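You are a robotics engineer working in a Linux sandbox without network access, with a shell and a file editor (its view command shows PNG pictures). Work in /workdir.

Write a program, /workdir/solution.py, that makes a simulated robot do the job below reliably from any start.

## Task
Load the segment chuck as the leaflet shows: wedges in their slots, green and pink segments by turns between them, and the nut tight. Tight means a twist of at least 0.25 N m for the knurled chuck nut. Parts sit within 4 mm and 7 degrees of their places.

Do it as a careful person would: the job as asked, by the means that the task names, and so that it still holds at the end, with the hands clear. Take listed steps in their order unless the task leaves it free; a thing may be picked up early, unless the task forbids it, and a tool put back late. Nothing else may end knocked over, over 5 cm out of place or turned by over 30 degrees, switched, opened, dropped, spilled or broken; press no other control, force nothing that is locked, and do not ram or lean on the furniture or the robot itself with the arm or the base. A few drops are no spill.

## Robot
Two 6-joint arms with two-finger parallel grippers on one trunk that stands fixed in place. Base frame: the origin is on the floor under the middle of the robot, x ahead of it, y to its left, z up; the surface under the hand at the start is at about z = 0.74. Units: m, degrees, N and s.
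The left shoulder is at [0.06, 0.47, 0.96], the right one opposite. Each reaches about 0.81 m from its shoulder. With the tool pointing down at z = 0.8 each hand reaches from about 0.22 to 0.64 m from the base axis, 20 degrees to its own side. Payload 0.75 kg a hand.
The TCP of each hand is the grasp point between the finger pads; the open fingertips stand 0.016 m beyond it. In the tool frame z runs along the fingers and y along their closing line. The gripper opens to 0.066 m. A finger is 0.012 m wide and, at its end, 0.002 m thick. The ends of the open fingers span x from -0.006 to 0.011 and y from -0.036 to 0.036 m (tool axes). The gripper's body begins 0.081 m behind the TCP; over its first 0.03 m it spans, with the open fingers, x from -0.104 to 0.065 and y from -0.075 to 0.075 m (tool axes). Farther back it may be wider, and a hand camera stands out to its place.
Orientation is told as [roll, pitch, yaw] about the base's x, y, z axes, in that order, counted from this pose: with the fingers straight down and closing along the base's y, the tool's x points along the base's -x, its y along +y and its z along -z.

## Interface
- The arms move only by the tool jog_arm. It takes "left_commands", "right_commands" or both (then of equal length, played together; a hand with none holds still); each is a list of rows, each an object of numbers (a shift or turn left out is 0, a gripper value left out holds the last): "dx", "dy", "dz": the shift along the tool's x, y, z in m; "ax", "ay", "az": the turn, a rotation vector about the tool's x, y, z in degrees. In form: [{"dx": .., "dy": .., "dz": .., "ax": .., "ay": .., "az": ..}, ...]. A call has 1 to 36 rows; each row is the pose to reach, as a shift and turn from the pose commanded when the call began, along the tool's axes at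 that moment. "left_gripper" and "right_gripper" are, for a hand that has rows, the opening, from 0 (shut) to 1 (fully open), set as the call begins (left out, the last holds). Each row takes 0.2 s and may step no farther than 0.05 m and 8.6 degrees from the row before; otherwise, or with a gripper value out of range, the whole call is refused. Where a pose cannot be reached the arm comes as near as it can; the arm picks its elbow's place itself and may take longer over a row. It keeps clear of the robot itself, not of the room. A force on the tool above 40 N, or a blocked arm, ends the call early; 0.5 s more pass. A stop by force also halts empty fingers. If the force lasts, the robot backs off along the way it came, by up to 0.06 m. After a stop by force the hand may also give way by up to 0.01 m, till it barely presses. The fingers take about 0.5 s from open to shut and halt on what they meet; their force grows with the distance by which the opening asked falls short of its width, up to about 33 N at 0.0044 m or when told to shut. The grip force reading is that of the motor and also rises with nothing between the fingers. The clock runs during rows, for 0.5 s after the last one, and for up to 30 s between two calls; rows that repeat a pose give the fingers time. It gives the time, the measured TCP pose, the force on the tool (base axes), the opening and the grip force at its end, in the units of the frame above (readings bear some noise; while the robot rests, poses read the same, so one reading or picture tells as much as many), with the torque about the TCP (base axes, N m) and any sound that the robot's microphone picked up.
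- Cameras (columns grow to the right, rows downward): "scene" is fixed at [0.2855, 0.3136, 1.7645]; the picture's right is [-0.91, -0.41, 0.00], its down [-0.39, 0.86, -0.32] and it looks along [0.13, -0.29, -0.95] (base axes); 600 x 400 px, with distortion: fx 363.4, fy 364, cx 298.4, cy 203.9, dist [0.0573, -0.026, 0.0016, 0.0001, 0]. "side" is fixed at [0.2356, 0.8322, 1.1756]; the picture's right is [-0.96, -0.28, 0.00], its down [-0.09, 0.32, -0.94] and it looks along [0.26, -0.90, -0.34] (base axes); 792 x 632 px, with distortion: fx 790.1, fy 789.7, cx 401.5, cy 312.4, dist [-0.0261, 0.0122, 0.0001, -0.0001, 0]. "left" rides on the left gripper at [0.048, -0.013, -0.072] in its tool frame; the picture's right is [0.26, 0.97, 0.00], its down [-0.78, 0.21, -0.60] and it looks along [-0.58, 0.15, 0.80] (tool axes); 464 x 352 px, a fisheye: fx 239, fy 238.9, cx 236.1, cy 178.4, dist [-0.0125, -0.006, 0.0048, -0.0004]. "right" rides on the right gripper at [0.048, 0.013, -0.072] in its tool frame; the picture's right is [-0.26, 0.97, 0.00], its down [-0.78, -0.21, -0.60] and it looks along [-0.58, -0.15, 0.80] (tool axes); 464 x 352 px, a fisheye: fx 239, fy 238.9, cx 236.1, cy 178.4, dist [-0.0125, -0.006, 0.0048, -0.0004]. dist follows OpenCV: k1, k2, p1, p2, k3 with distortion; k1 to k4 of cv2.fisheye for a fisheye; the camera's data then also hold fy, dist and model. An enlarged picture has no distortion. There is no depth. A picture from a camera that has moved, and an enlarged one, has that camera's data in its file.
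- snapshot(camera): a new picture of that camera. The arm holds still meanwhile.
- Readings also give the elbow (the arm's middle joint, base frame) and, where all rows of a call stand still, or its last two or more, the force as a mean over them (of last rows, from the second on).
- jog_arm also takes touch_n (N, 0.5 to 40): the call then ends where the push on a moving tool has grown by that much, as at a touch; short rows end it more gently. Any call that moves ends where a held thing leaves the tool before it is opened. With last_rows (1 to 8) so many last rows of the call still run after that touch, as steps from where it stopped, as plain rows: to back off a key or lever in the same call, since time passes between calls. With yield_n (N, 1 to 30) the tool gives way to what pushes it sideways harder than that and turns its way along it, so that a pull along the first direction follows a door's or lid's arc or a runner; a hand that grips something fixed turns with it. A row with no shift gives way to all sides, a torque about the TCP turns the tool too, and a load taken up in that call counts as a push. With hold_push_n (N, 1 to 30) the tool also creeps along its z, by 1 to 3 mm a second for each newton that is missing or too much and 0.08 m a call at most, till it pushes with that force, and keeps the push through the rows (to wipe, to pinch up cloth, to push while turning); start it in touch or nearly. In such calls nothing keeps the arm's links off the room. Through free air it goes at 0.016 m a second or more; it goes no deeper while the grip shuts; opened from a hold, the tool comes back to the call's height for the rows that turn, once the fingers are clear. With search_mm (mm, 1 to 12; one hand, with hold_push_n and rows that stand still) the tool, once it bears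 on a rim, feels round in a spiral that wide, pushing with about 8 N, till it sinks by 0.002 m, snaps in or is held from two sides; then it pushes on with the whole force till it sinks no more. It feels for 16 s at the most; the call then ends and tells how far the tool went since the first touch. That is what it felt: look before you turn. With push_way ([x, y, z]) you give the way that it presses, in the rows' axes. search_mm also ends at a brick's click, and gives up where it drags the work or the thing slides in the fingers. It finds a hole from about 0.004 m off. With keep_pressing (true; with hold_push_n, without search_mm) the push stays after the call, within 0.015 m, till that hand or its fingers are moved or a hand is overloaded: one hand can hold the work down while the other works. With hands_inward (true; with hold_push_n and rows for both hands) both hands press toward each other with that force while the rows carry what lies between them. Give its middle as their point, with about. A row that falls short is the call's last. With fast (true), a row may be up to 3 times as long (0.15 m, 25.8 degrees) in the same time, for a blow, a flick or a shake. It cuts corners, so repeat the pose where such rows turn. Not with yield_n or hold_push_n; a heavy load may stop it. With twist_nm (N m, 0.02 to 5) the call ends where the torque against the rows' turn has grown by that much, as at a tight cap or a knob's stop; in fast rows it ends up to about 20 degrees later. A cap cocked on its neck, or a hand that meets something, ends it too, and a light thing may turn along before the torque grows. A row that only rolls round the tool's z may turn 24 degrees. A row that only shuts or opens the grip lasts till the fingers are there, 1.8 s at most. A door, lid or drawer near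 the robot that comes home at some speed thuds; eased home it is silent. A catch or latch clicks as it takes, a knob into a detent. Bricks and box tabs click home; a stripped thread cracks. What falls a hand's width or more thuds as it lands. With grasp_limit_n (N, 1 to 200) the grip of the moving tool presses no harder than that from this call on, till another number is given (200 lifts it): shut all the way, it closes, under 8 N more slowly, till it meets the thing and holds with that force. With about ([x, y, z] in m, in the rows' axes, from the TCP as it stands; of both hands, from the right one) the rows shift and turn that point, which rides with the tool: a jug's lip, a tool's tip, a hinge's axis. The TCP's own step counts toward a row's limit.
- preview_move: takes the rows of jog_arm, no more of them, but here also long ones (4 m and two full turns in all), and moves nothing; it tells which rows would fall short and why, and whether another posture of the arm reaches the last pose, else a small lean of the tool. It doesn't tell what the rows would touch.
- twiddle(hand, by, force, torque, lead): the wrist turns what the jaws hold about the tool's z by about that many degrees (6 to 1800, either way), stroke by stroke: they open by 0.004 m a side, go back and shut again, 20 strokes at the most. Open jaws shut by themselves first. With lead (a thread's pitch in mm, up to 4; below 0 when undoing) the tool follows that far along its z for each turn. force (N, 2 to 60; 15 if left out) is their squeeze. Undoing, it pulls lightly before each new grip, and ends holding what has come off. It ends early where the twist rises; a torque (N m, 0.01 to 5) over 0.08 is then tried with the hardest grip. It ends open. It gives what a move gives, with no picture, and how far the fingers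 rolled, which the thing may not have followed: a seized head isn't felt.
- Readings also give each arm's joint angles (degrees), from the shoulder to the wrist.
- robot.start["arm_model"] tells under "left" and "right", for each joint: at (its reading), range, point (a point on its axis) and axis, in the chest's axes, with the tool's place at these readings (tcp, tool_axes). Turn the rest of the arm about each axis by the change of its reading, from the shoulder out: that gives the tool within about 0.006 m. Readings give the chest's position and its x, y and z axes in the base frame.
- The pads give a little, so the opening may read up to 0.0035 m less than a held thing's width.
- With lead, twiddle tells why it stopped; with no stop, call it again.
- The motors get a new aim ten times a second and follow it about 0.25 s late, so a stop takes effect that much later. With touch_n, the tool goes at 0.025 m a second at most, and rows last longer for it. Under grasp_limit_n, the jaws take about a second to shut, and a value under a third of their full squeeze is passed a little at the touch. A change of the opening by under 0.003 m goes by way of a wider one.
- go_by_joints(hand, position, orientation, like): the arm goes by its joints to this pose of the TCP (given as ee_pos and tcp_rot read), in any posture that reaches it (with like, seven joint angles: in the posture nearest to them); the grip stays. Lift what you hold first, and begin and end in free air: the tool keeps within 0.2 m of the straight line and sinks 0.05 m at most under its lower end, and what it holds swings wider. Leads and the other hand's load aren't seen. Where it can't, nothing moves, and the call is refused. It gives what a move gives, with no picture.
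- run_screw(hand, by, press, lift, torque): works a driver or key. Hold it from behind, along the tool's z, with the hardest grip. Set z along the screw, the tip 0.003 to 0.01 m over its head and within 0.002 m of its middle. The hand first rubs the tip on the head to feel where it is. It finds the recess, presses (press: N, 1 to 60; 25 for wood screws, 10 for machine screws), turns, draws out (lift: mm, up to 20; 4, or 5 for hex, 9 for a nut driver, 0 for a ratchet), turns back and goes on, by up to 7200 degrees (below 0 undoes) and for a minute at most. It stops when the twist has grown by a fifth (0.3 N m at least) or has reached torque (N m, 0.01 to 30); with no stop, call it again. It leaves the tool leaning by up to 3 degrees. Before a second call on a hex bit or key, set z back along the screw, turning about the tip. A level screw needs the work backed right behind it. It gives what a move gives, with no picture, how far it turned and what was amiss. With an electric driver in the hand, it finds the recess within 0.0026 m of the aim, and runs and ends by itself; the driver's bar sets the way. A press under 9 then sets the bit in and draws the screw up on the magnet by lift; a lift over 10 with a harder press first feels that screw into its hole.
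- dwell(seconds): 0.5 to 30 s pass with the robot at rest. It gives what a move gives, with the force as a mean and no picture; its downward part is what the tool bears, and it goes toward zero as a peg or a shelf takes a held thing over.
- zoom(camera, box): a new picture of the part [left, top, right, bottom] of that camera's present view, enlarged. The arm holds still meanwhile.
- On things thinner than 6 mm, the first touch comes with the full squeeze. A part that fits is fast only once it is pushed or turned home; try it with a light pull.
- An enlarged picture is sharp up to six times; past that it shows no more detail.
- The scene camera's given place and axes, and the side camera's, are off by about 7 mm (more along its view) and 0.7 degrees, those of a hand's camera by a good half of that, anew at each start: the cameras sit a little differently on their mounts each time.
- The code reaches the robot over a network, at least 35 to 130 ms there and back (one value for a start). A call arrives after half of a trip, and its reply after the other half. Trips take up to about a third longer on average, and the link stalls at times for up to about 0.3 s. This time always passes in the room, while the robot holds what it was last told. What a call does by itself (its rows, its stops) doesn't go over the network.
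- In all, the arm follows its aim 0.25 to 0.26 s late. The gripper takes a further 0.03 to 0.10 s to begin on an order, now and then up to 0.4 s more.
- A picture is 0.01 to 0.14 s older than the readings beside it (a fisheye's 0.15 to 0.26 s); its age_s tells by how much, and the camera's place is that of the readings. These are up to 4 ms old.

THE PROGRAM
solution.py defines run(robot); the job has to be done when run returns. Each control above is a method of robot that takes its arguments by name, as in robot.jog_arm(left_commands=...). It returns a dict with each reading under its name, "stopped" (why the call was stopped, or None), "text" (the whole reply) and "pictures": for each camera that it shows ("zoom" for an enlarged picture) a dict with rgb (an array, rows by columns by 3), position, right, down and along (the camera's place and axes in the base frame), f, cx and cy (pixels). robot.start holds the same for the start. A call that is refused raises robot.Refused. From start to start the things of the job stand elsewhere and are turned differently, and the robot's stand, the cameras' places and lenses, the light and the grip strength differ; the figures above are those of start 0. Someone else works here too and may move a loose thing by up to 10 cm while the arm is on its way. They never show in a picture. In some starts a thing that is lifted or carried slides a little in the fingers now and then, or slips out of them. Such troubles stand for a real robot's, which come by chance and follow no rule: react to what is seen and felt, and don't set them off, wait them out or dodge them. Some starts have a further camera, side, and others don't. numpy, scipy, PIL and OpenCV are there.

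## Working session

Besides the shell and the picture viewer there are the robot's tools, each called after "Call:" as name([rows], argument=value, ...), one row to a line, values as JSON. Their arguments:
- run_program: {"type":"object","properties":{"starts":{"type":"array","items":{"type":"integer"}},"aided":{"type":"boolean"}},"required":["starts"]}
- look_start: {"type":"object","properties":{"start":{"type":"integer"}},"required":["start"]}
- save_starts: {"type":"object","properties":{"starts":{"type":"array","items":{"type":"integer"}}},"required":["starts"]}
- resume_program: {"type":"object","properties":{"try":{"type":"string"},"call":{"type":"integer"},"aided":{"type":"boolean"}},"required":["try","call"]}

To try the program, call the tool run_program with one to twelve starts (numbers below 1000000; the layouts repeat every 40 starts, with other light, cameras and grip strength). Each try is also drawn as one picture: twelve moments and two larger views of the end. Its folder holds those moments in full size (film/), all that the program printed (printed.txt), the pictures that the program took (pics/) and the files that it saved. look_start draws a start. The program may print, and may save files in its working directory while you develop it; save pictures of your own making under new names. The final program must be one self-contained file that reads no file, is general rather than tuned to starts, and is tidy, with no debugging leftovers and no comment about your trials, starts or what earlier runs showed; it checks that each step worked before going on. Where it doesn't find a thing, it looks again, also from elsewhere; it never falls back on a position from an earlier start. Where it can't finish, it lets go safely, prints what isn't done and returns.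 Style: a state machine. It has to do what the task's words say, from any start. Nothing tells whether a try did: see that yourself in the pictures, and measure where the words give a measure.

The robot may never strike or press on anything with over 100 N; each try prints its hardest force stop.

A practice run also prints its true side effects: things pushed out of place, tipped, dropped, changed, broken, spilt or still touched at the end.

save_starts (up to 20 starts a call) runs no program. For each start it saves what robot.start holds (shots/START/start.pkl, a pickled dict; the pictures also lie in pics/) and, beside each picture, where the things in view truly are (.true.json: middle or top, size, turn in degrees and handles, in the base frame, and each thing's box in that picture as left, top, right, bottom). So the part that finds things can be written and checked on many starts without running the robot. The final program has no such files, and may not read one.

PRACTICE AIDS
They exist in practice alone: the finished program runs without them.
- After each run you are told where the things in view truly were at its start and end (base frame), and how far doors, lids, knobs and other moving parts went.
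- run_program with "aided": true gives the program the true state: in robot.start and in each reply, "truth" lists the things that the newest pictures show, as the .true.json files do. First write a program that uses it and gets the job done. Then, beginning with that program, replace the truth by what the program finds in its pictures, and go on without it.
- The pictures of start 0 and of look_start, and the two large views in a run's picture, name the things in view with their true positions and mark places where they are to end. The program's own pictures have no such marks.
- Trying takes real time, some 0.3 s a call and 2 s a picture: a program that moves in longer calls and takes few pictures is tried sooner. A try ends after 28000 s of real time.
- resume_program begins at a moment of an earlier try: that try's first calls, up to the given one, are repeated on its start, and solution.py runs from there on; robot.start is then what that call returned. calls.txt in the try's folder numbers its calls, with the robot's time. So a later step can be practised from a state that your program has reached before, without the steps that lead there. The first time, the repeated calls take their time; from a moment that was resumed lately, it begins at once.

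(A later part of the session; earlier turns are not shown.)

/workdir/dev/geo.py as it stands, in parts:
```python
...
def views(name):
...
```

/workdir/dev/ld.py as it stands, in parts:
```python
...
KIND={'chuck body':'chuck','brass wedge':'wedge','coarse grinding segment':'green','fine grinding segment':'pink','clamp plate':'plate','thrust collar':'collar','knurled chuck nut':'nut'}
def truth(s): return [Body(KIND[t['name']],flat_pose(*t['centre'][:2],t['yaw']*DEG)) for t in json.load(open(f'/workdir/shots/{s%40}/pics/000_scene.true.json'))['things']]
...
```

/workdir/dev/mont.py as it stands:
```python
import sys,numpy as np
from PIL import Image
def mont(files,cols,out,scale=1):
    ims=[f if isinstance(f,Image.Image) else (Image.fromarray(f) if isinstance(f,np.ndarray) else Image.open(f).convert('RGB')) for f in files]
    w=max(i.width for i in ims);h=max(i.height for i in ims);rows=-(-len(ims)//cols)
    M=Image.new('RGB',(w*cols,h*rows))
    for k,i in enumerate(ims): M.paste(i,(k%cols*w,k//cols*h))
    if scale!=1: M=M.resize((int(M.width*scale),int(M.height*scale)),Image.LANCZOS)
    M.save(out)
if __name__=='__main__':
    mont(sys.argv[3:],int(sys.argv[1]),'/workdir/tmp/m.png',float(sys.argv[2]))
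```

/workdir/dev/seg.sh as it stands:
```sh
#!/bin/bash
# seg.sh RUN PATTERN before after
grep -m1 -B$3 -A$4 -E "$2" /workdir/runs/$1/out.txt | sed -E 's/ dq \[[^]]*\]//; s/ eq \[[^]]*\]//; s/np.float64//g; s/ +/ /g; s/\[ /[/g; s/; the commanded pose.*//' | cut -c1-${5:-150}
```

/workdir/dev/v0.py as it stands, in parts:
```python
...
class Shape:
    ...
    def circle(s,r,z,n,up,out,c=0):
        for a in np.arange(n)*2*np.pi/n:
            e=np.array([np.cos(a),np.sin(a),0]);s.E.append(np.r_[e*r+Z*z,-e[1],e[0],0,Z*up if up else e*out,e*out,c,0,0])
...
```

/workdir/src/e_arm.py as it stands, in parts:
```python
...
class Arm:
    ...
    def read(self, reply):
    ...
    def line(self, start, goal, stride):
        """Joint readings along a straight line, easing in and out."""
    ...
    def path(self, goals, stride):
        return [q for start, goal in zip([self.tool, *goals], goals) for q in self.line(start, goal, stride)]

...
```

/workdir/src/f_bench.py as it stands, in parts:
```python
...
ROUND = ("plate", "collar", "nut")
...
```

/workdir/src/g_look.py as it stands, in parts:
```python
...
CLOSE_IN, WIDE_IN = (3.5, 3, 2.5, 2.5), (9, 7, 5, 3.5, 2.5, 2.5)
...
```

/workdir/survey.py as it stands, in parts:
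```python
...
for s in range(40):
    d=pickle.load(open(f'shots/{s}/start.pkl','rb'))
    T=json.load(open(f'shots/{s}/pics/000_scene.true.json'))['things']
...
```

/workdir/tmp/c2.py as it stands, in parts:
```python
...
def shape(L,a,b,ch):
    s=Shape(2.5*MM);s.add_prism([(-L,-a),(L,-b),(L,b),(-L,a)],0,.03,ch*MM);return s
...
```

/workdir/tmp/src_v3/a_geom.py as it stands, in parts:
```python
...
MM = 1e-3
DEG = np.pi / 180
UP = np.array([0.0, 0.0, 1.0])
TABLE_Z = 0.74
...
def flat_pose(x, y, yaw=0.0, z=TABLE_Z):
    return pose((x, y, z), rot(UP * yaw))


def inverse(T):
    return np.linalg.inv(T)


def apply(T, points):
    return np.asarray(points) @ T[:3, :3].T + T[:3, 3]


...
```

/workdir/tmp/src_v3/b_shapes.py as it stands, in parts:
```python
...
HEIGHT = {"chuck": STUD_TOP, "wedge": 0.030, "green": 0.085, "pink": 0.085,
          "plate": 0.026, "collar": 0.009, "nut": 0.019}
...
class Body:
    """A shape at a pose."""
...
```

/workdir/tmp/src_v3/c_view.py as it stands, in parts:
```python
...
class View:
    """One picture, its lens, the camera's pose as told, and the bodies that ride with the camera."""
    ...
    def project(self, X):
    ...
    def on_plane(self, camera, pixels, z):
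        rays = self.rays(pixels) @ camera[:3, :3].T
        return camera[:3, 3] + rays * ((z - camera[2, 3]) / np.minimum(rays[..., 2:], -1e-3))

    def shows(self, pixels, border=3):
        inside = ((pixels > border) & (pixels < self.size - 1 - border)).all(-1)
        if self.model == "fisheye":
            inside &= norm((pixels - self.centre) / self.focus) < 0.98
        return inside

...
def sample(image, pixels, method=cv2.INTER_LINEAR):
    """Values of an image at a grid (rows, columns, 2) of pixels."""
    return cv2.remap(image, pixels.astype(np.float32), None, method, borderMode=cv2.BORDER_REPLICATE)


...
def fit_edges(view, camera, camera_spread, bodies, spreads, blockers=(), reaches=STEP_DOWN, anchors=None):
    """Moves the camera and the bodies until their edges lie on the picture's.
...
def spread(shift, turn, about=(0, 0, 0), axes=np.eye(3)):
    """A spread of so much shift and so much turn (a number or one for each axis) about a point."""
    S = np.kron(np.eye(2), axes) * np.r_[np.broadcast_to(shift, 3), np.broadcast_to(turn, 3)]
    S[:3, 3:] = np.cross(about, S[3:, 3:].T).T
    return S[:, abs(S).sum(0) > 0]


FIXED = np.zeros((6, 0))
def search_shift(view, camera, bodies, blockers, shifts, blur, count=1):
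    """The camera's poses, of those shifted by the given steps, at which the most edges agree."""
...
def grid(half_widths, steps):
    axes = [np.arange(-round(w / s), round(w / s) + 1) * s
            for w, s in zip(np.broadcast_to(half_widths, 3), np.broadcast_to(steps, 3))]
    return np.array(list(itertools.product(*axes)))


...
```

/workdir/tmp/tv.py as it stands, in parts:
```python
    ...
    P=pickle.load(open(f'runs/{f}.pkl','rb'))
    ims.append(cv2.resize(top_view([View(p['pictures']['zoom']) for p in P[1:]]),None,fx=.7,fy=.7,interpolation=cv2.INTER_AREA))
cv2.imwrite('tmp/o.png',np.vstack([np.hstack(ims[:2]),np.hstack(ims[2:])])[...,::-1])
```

View /workdir/tmp/o.png

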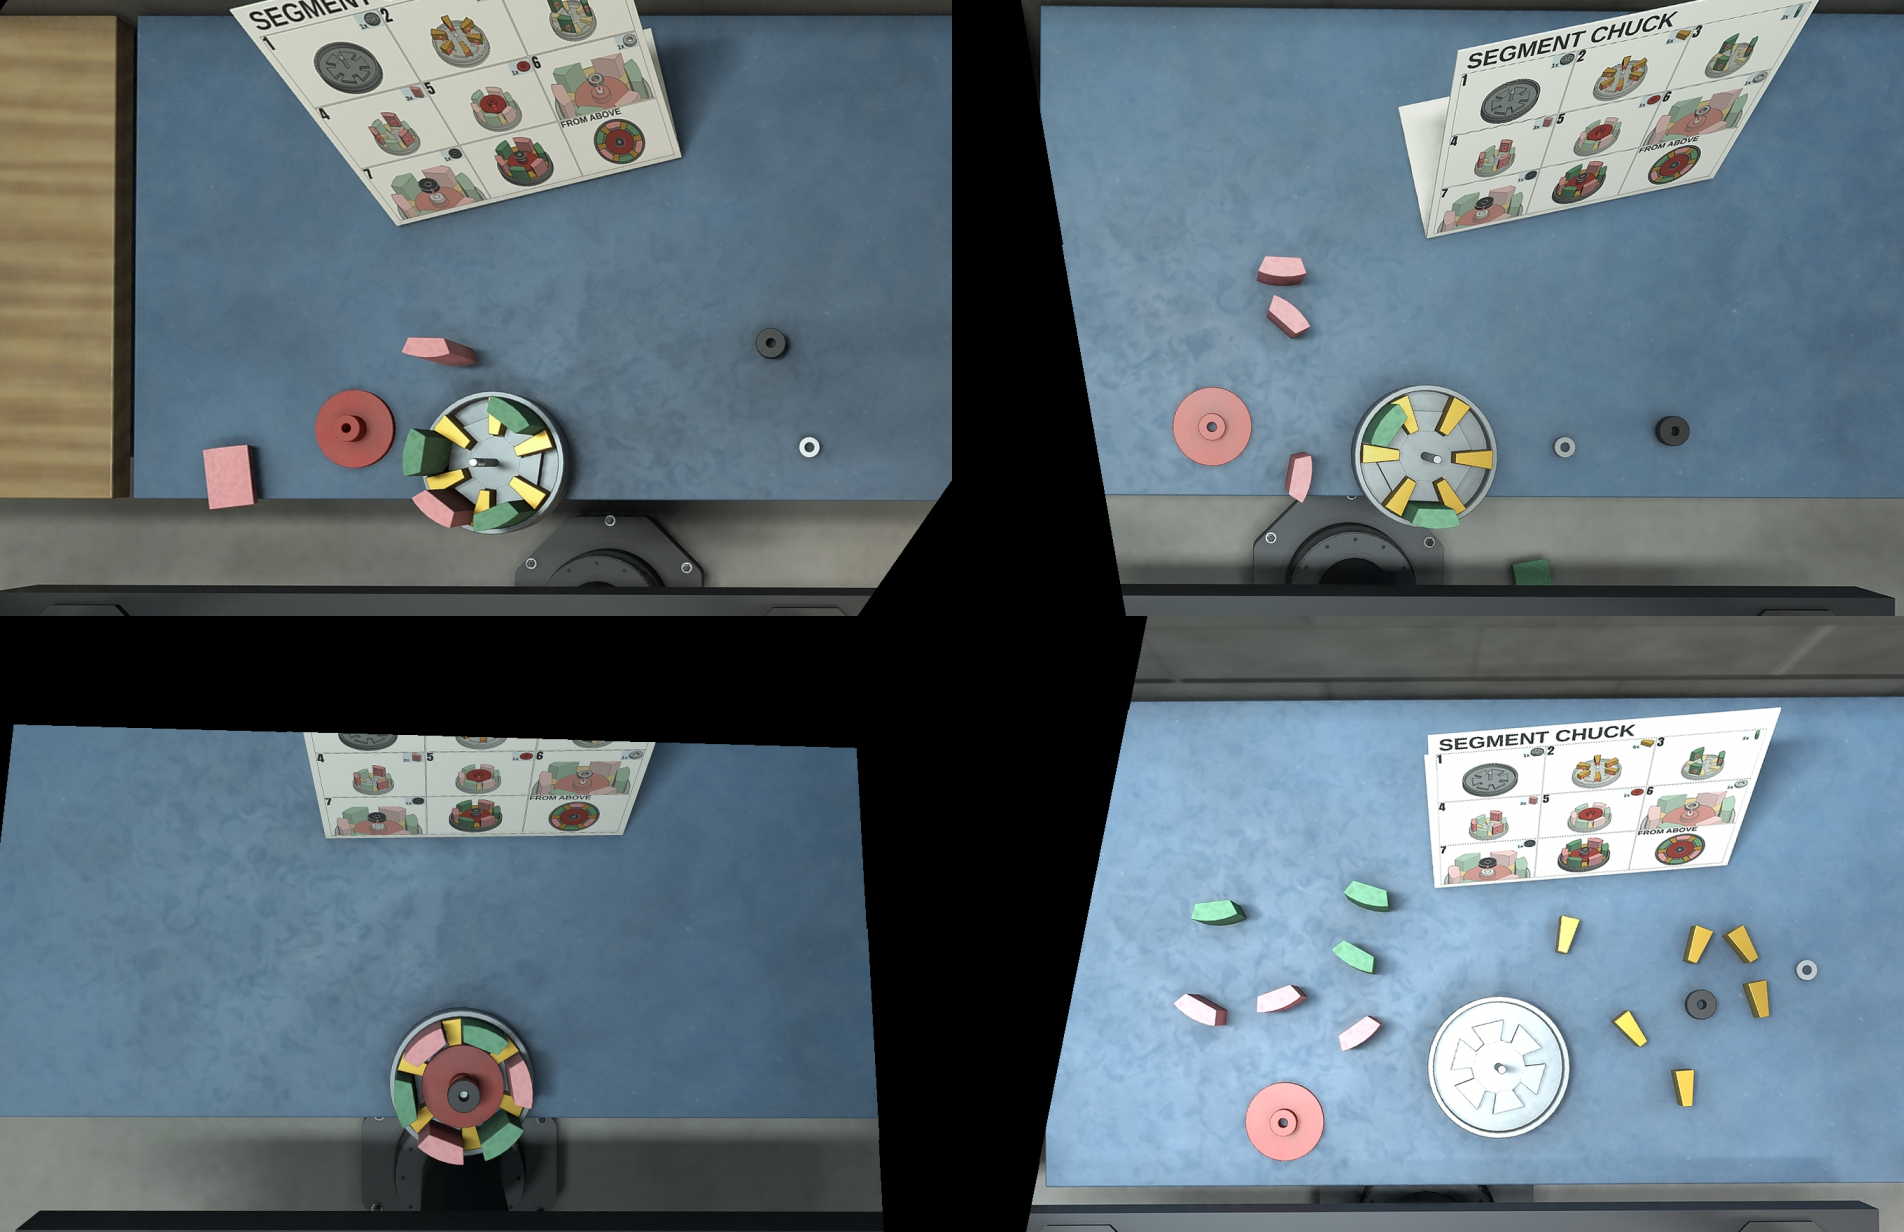

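```bash
cd /workdir
cat > dev/sv.py <<'E'
from ld import *
def tbodies(r):
    T=r['truth'];T=T['things'] if isinstance(T,dict) else T
    out=[]
    for t in T:
        b=Body(KIND[t['name']],flat_pose(*t['centre'][:2],t['yaw']*DEG,t['foot_top_z'][0]));b.tilt=t['tilt'];b.centre=np.array(t['centre']);out.append(b)
    return out
SURVEYS=sorted(glob.glob('/workdir/runs/*/survey*.pkl'))
E
cat > tmp/col.py <<'E'
import sys;sys.path.insert(0,'dev')
from sv import *
PIXEL=MM
def top_view(views):
    eye=views[0].told[:3,3]
    rows,cols=np.mgrid[0:880,0:1360]
    pts=np.dstack([1.0-rows*PIXEL,0.68-cols*PIXEL,np.full(rows.shape,TABLE_Z)])
    rgb=np.zeros(pts.shape);wt=np.zeros(rows.shape)
    for v in views:
        px=v.project(apply(inverse(v.told),pts))
        w=np.clip(np.minimum(px,v.size-1-px).min(-1),0,30)
        rgb+=sample(v.rgb,px,cv2.INTER_CUBIC)*w[...,None];wt+=w
    return View(dict(rgb=(rgb/np.maximum(wt,1e-6)[...,None]).astype(np.uint8),f=(eye[2]-TABLE_Z)/PIXEL,cx=(0.68-eye[1])/PIXEL,cy=(1-eye[0])/PIXEL,position=eye,right=(0,-1,0),down=(-1,0,0),along=(0,0,-1)))
seen=set();tiles=[]
C=dict(chuck=(160,160,160),wedge=(255,200,0),green=(0,200,0),pink=(255,120,200),plate=(255,0,0),collar=(0,255,255),nut=(255,255,255))
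def plot(V,cam,B,name):
    L=np.log(cv2.GaussianBlur(V.rgb.astype(np.float32),(0,0),1.)+6);uv=L[...,[0,2]]-L[...,1:2]
    tp=grid((.12,.4,0),.01)+(.48,0,.74);px=V.project(apply(inverse(cam),tp));px=px[V.shows(px)].astype(int)
    ref=np.median(uv[px[:,1],px[:,0]],0);uv-=ref
    im=np.zeros((230,260,3),np.uint8)
    for a in np.arange(-1,1.01,.2):
        cv2.line(im,(int(70+a*170),0),(int(70+a*170),230),(50,50,50));cv2.line(im,(0,int(30-a*170)),(260,int(30-a*170)),(50,50,50))
    def dots(q,c):
        for u,v in q: cv2.circle(im,(int(70+u*170),int(30-v*170)),0,c)
    dots(uv[px[::3,1],px[::3,0]],(60,60,255))
    for b in B:
        m=np.zeros(uv.shape[:2],np.uint8)
        cv2.fillConvexPoly(m,cv2.convexHull(V.project(apply(inverse(cam)@b.T,b.shape.corners)).round().astype(np.int32)),1)
        if b.kind in ROUND: cv2.circle(m,tuple(V.project(apply(inverse(cam)@b.T,UP*HEIGHT[b.kind])).round().astype(int)),6,0,-1)
        q=uv[cv2.erode(m,np.ones((5,5)))>0];dots(q[::1+len(q)//250],C[b.kind])
    cv2.putText(im,f'{name} {ref.round(2)}',(2,225),0,.4,(255,255,255));tiles.append(im)
for f in SURVEYS:
    s=f.split('start')[1].split('/')[0]
    if s in seen: continue
    seen.add(s);P=pickle.load(open(f,'rb'));V=top_view([View(p['pictures']['zoom']) for p in P[1:]]);B=tbodies(P[0])
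    c=search_shift(V,V.told,B,[],grid((.03,.03,0),.002),2.)[0]
    fit=fit_edges(V,c,spread(.01,DEG),B,[FIXED]*len(B),reaches=WIDE_IN)
    print(s,(V.on_plane(V.told,V.project(apply(inverse(fit.camera),np.array([b.T[:3,3] for b in B]))),.74)-np.array([b.T[:3,3] for b in B]))[[0,1,4,-1,-2,-3],:2].ravel().__mul__(1e3).round(0),fit.support.round(1))
    plot(V,fit.camera,B,s)
for s in range(0,40,2):
    st=pickle.load(open(f'shots/{s}/start.pkl','rb'));V=View(st['pictures']['scene']);B=truth(s)
    c=search_shift(V,V.told,B,[],grid((.03,.03,0),.002),1.)[0];plot(V,c,B,f'raw{s}')
cv2.imwrite('tmp/o.png',np.vstack([np.hstack(tiles[i*6:i*6+6]) for i in range(6)])[...,::-1])
E
python3 tmp/col.py
```

```text
40 [-11.   8. -14.  10.  -9.   7. -13.  12. -10.  10.  -8.   7.] [0.8 0.8 0.8 0.8 0.8 0.9 0.9 0.9 0.9 0.9 0.8 0.9 0.9 0.8 0.9 0.9]
41 [ 1. 10.  2. 10. -0. 11.  1.  9.  2. 10. -1. 12.] [0.8 0.9 0.9 0.9 0.9 0.9 0.9 0.9 0.9 0.9 0.8 0.9 0.9 0.8 0.9 0.9]
53 [-5.  1. -3. -2. -6.  4. -4. -4. -2. -1. -9.  5.] [0.8 0.9 0.8 0.9 0.9 0.9 0.9 0.9 0.9 0.9 0.9 0.9 0.9 0.9 0.8 0.9]
63 [12. -2. 14. -1. 10. -3. 16. -3. 13. -0. 10. -5.] [0.8 0.9 0.8 0.9 0.8 0.9 0.9 0.8 0.9 0.9 0.8 0.9 0.9 0.9 0.8 0.9]
101 [23.  1. 24.  1. 23. -0. 24.  2. 24.  3. 23. -1.] [0.8 0.9 0.9 0.9 1.  0.9 0.9 0.9 0.9 0.9 0.8 0.9 0.8 0.9 0.9 0.9]
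106 [ 1.  8.  3.  8. -0.  9.  3.  6. -1.  8. -2. 10.] [0.8 0.9 0.9 0.9 0.9 0.9 0.8 0.8 0.8 0.8 0.9 0.9 0.9 0.9 0.9 0.9]
114 [-11.  -3. -13.  -2. -11.  -5. -12.  -1. -11.  -0.  -9.  -5.] [0.8 0.8 0.9 0.8 0.9 0.8 0.9 0.9 0.9 0.8 0.9 0.9 0.9 0.9 0.8 0.8]
116 [-11.  -1. -11.  -2. -11.  -0. -12.  -2. -12.  -0. -11.   2.] [0.7 0.9 0.9 0.9 0.8 0.9 0.8 0.9 0.8 0.9 0.8 0.9 0.9 0.9 0.9 0.9]
119 [-3. 19. -2. 21. -5. 18.  1. 18.  2. 19. -3. 17.] [0.8 0.8 0.9 0.8 0.9 0.9 0.8 0.7 0.9 0.8 0.9 0.8 0.9 0.8 0.9 0.8]
80 [-7. -2. -8. -0. -7. -3. -5.  1. -5. -2. -7. -4.] [0.8 0.9 0.9 0.9 0.8 0.8 0.9 0.8 0.9 0.8 0.9 0.8 0.9 0.9 0.8 0.9]
82 [-7. 13. -8. 13. -7. 12. -7. 14. -8. 14. -6. 12.] [0.8 0.9 0.9 0.9 0.9 0.9 0.9 0.8 0.9 0.9 0.9 0.9 1.  0.9 0.9 0.9]
83 [-7.  9. -9. 10. -5.  8. -8. 12. -7. 11. -4.  7.] [0.8 0.8 1.  0.9 0.9 0.9 0.9 0.9 1.  0.9 0.9 0.9 0.8 0.8 0.9 0.9]
89 [ -6.  -9.  -3. -12.  -8.  -7.  -8. -15.  -1. -13. -10.  -6.] [0.8 0.9 0.9 0.9 0.8 0.8 0.9 0.9 0.9 0.9 0.9 0.9 0.9 0.8 0.9 0.8]
90 [-6. -1. -5. -0. -8. -1. -4. -2. -6. -2. -8. -2.] [0.8 0.8 0.9 0.9 0.9 0.9 0.9 0.9 0.9 0.8 0.9 0.9 0.9 0.8 0.8 0.8]
97 [ -9.   1.  -9.   3. -10.   0.  -8.   3.  -7.   4. -10.  -1.] [0.8 0.9 0.8 0.9 0.8 0.9 0.9 0.9 0.9 0.9 0.9 0.9 0.9 0.8 0.9 0.9]
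98 [10. -6. 12. -7.  9. -6. 13. -8. 12. -8.  8. -7.] [0.8 0.9 0.9 0.9 0.8 0.9 0.9 0.9 1.  0.9 0.8 0.9 0.9 0.9 0.9 0.8]
```

View /workdir/tmp/o.png

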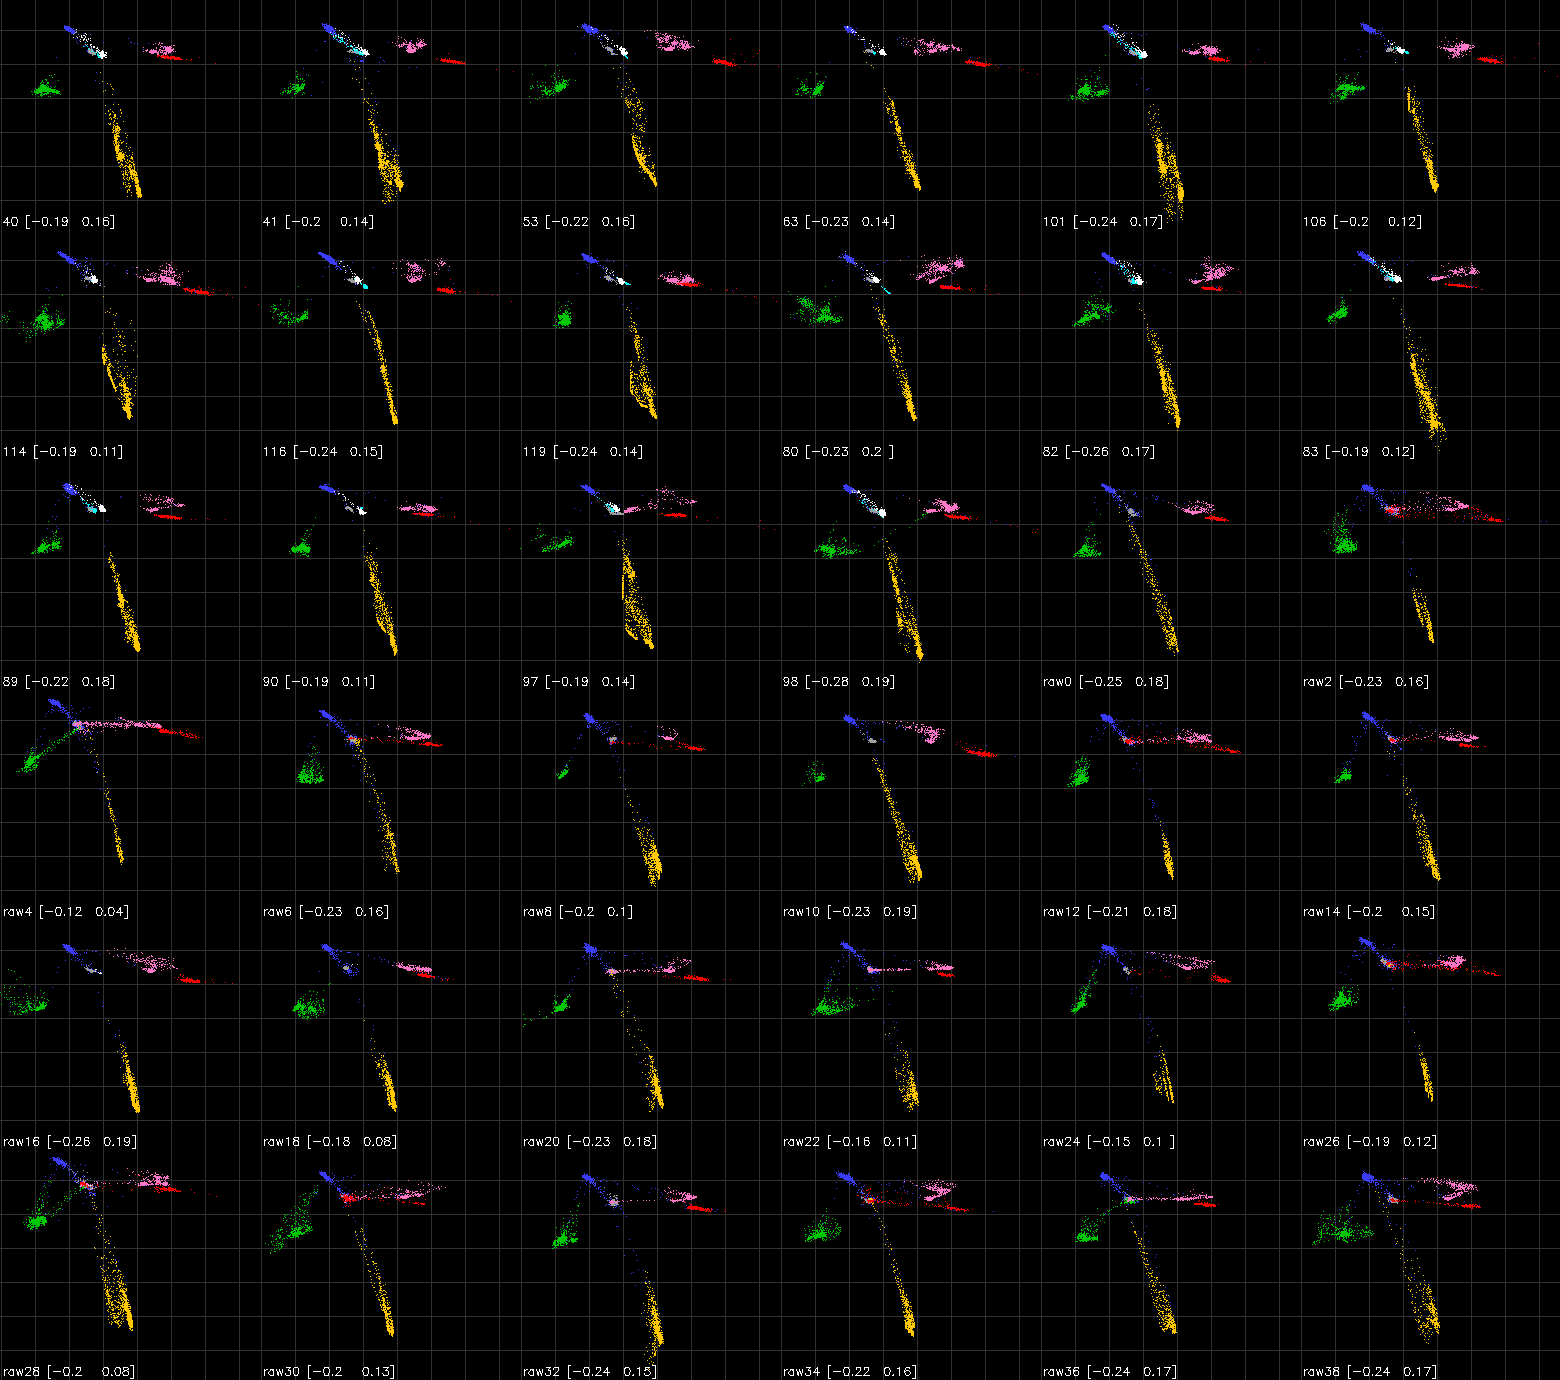

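```bash
cd /workdir && bash dev/seg.sh 016_start101 "chuck is not where" 14 3 230; bash dev/seg.sh 016_start89 "'plate'" 0 22 200 | grep look; python3 - <<'E'
import re,cv2,numpy as np
ims=[]
for run in ('016_start101','016_start97','016_start116'):
    L=open(f'/workdir/runs/{run}/out.txt').read().split('chuck is not where')[0]
    n=int(re.findall(r'look (\d+)',L)[-1])
    ims.append(np.vstack([cv2.resize(cv2.imread(f'/workdir/runs/{run}/looks/{k:03d}.jpg'),None,fx=.8,fy=.8) for k in (n-1,n)]))
cv2.imwrite('/workdir/tmp/o.png',np.hstack(ims))
E
```

```text
 mv c388 8r to [365.5 153.8 53.9] err [-0.4 5.2 -1.5] F [0.0, 0.0, 0.5] g 55.8
 look 101 c389 l cam [0.9 -0.1 0.7 0.1 -0.1 -0.4] ch0.80/157 we0.80/35 gr0.72/91 gr0.77/58 gr0.88/31 pi0.73/114 pi0.77/62 pl0.82/195 0.4s
 mv c390 3r to [366.8 148.8 56.9] err [1.3 0.6 0.8] F [-0.8, 1.2, -2.1] g 55.8
 look 102 c391 l cam [0.1 -0.6 -0. 0.2 -0.2 0. ] ch0.78/158 we0.85/35 gr0.72/96 gr0.76/59 gr0.84/36 pi0.78/113 pi0.74/67 pl0.83/183 0.4s
 mv c392 4r to [366.4 147.9 57. ] err [0.3 -0.5 0.4] F [-2.1, 1.7, 1.6] g 55.8
 mv c393 7r to [366.7 148.6 29.7] err [0.6 0.3 1.3] F [0.4, -0.7, 1.7] g 55.8
 mv c395 6r to [365.9 149.6 48.2] err [-0.6 0.8 -3.3] F [-0.1, -0.4, -4.6] g 37.5 foot 19.7
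== seat t=594.9 c395 
 mv c396 20r to [350.5 -25.5 142.6] err [-7.4 -0.7 -11.5] F [-3.1, 5.5, -1.7] g 37.5 foot 114.2
 look 103 c397 l load 0.75 [0.7 0. 0.2 0. -0.6 0. ] cam [0.7 1.3 -0.4 0.4 -0.5 0.4] gr0.84/66 gr0.84/39 pi0.84/61 0.4s
 mv c398 4r to [357.4 -26.6 139.1] err [-0.2 -1.5 0.9] F [3.2, -4.1, -3.2] g 37.5 foot 110.9
 look 104 c399 l load 0.75 [-0.1 0.1 -0.1 -0. 0.2 -0. ] cam [0.3 0.3 0.3 0.1 -0.1 -0.1] gr0.80/58 gr0.81/60 pi0.88/54 0.3s
 mv c400 5r to [357.5 -24.6 128.8] err [-0.2 0.5 1.5] F [0.4, -0.6, -1.1] g 37.5 foot 100.5
 look 105 c401 l load 0.74 [0. -0. 0.1 -0.4 0.1 -0. ] cam [0.3 0.2 -0.1 0.1 -0. -0.2] gr0.83/61 gr0.85/64 gr0.91/31 pi0.87/57 0.4s
the chuck is not where it should be
== recover t=603.5 c401 
 mv c403 7r to [357.4 -24.2 156.5] err [-0.1 -0. -1.8] F [0.4, -0.6, -5.9] g 37.5 foot 128.3
== set_down t=607.0 c403 
 look 84 c337 r cam [-0.3 -0.6 0.7 -0.1 0.1 -0.1] ch0.82/67 pi0.83/72 pl0.90/177 0.2s
 look 85 c339 r cam [0.6 -1. 0.2 -0.1 -0.1 0.1] ch0.81/72 pl0.83/202 0.2s
 look 86 c344 r load 0.70 [-1. -0.7 0.5 0.3 -0.2 0. ] cam [0.3 0.4 0.4 0.2 -0.2 0.1] gr0.92/40 gr0.85/69 0.3s
 look 87 c346 r load 0.71 [-0.1 0.1 0.1 0.2 0.1 -0. ] cam [0.2 -0.8 -0.4 -0.2 -0.1 -0.1] gr0.83/65 gr0.73/74 gr0.93/27 pi0.94/34 0.7s
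 look 88 c348 r load 0.68 [0. -0. 0. -0.8 0.2 0. ] cam [-0.1 -0.4 -0. -0.1 -0. 0.1] gr0.80/65 gr0.75/80 gr0.94/43 pi0.85/38 0.7s
 look 89 c355 r cam [-0.2 -0.4 0.1 -0.1 0.1 0.1] ch0.71/59 gr0.77/70 gr0.72/82 gr0.85/97 pi0.76/52 pi0.86/39 pl0.81/176 0.4s
```

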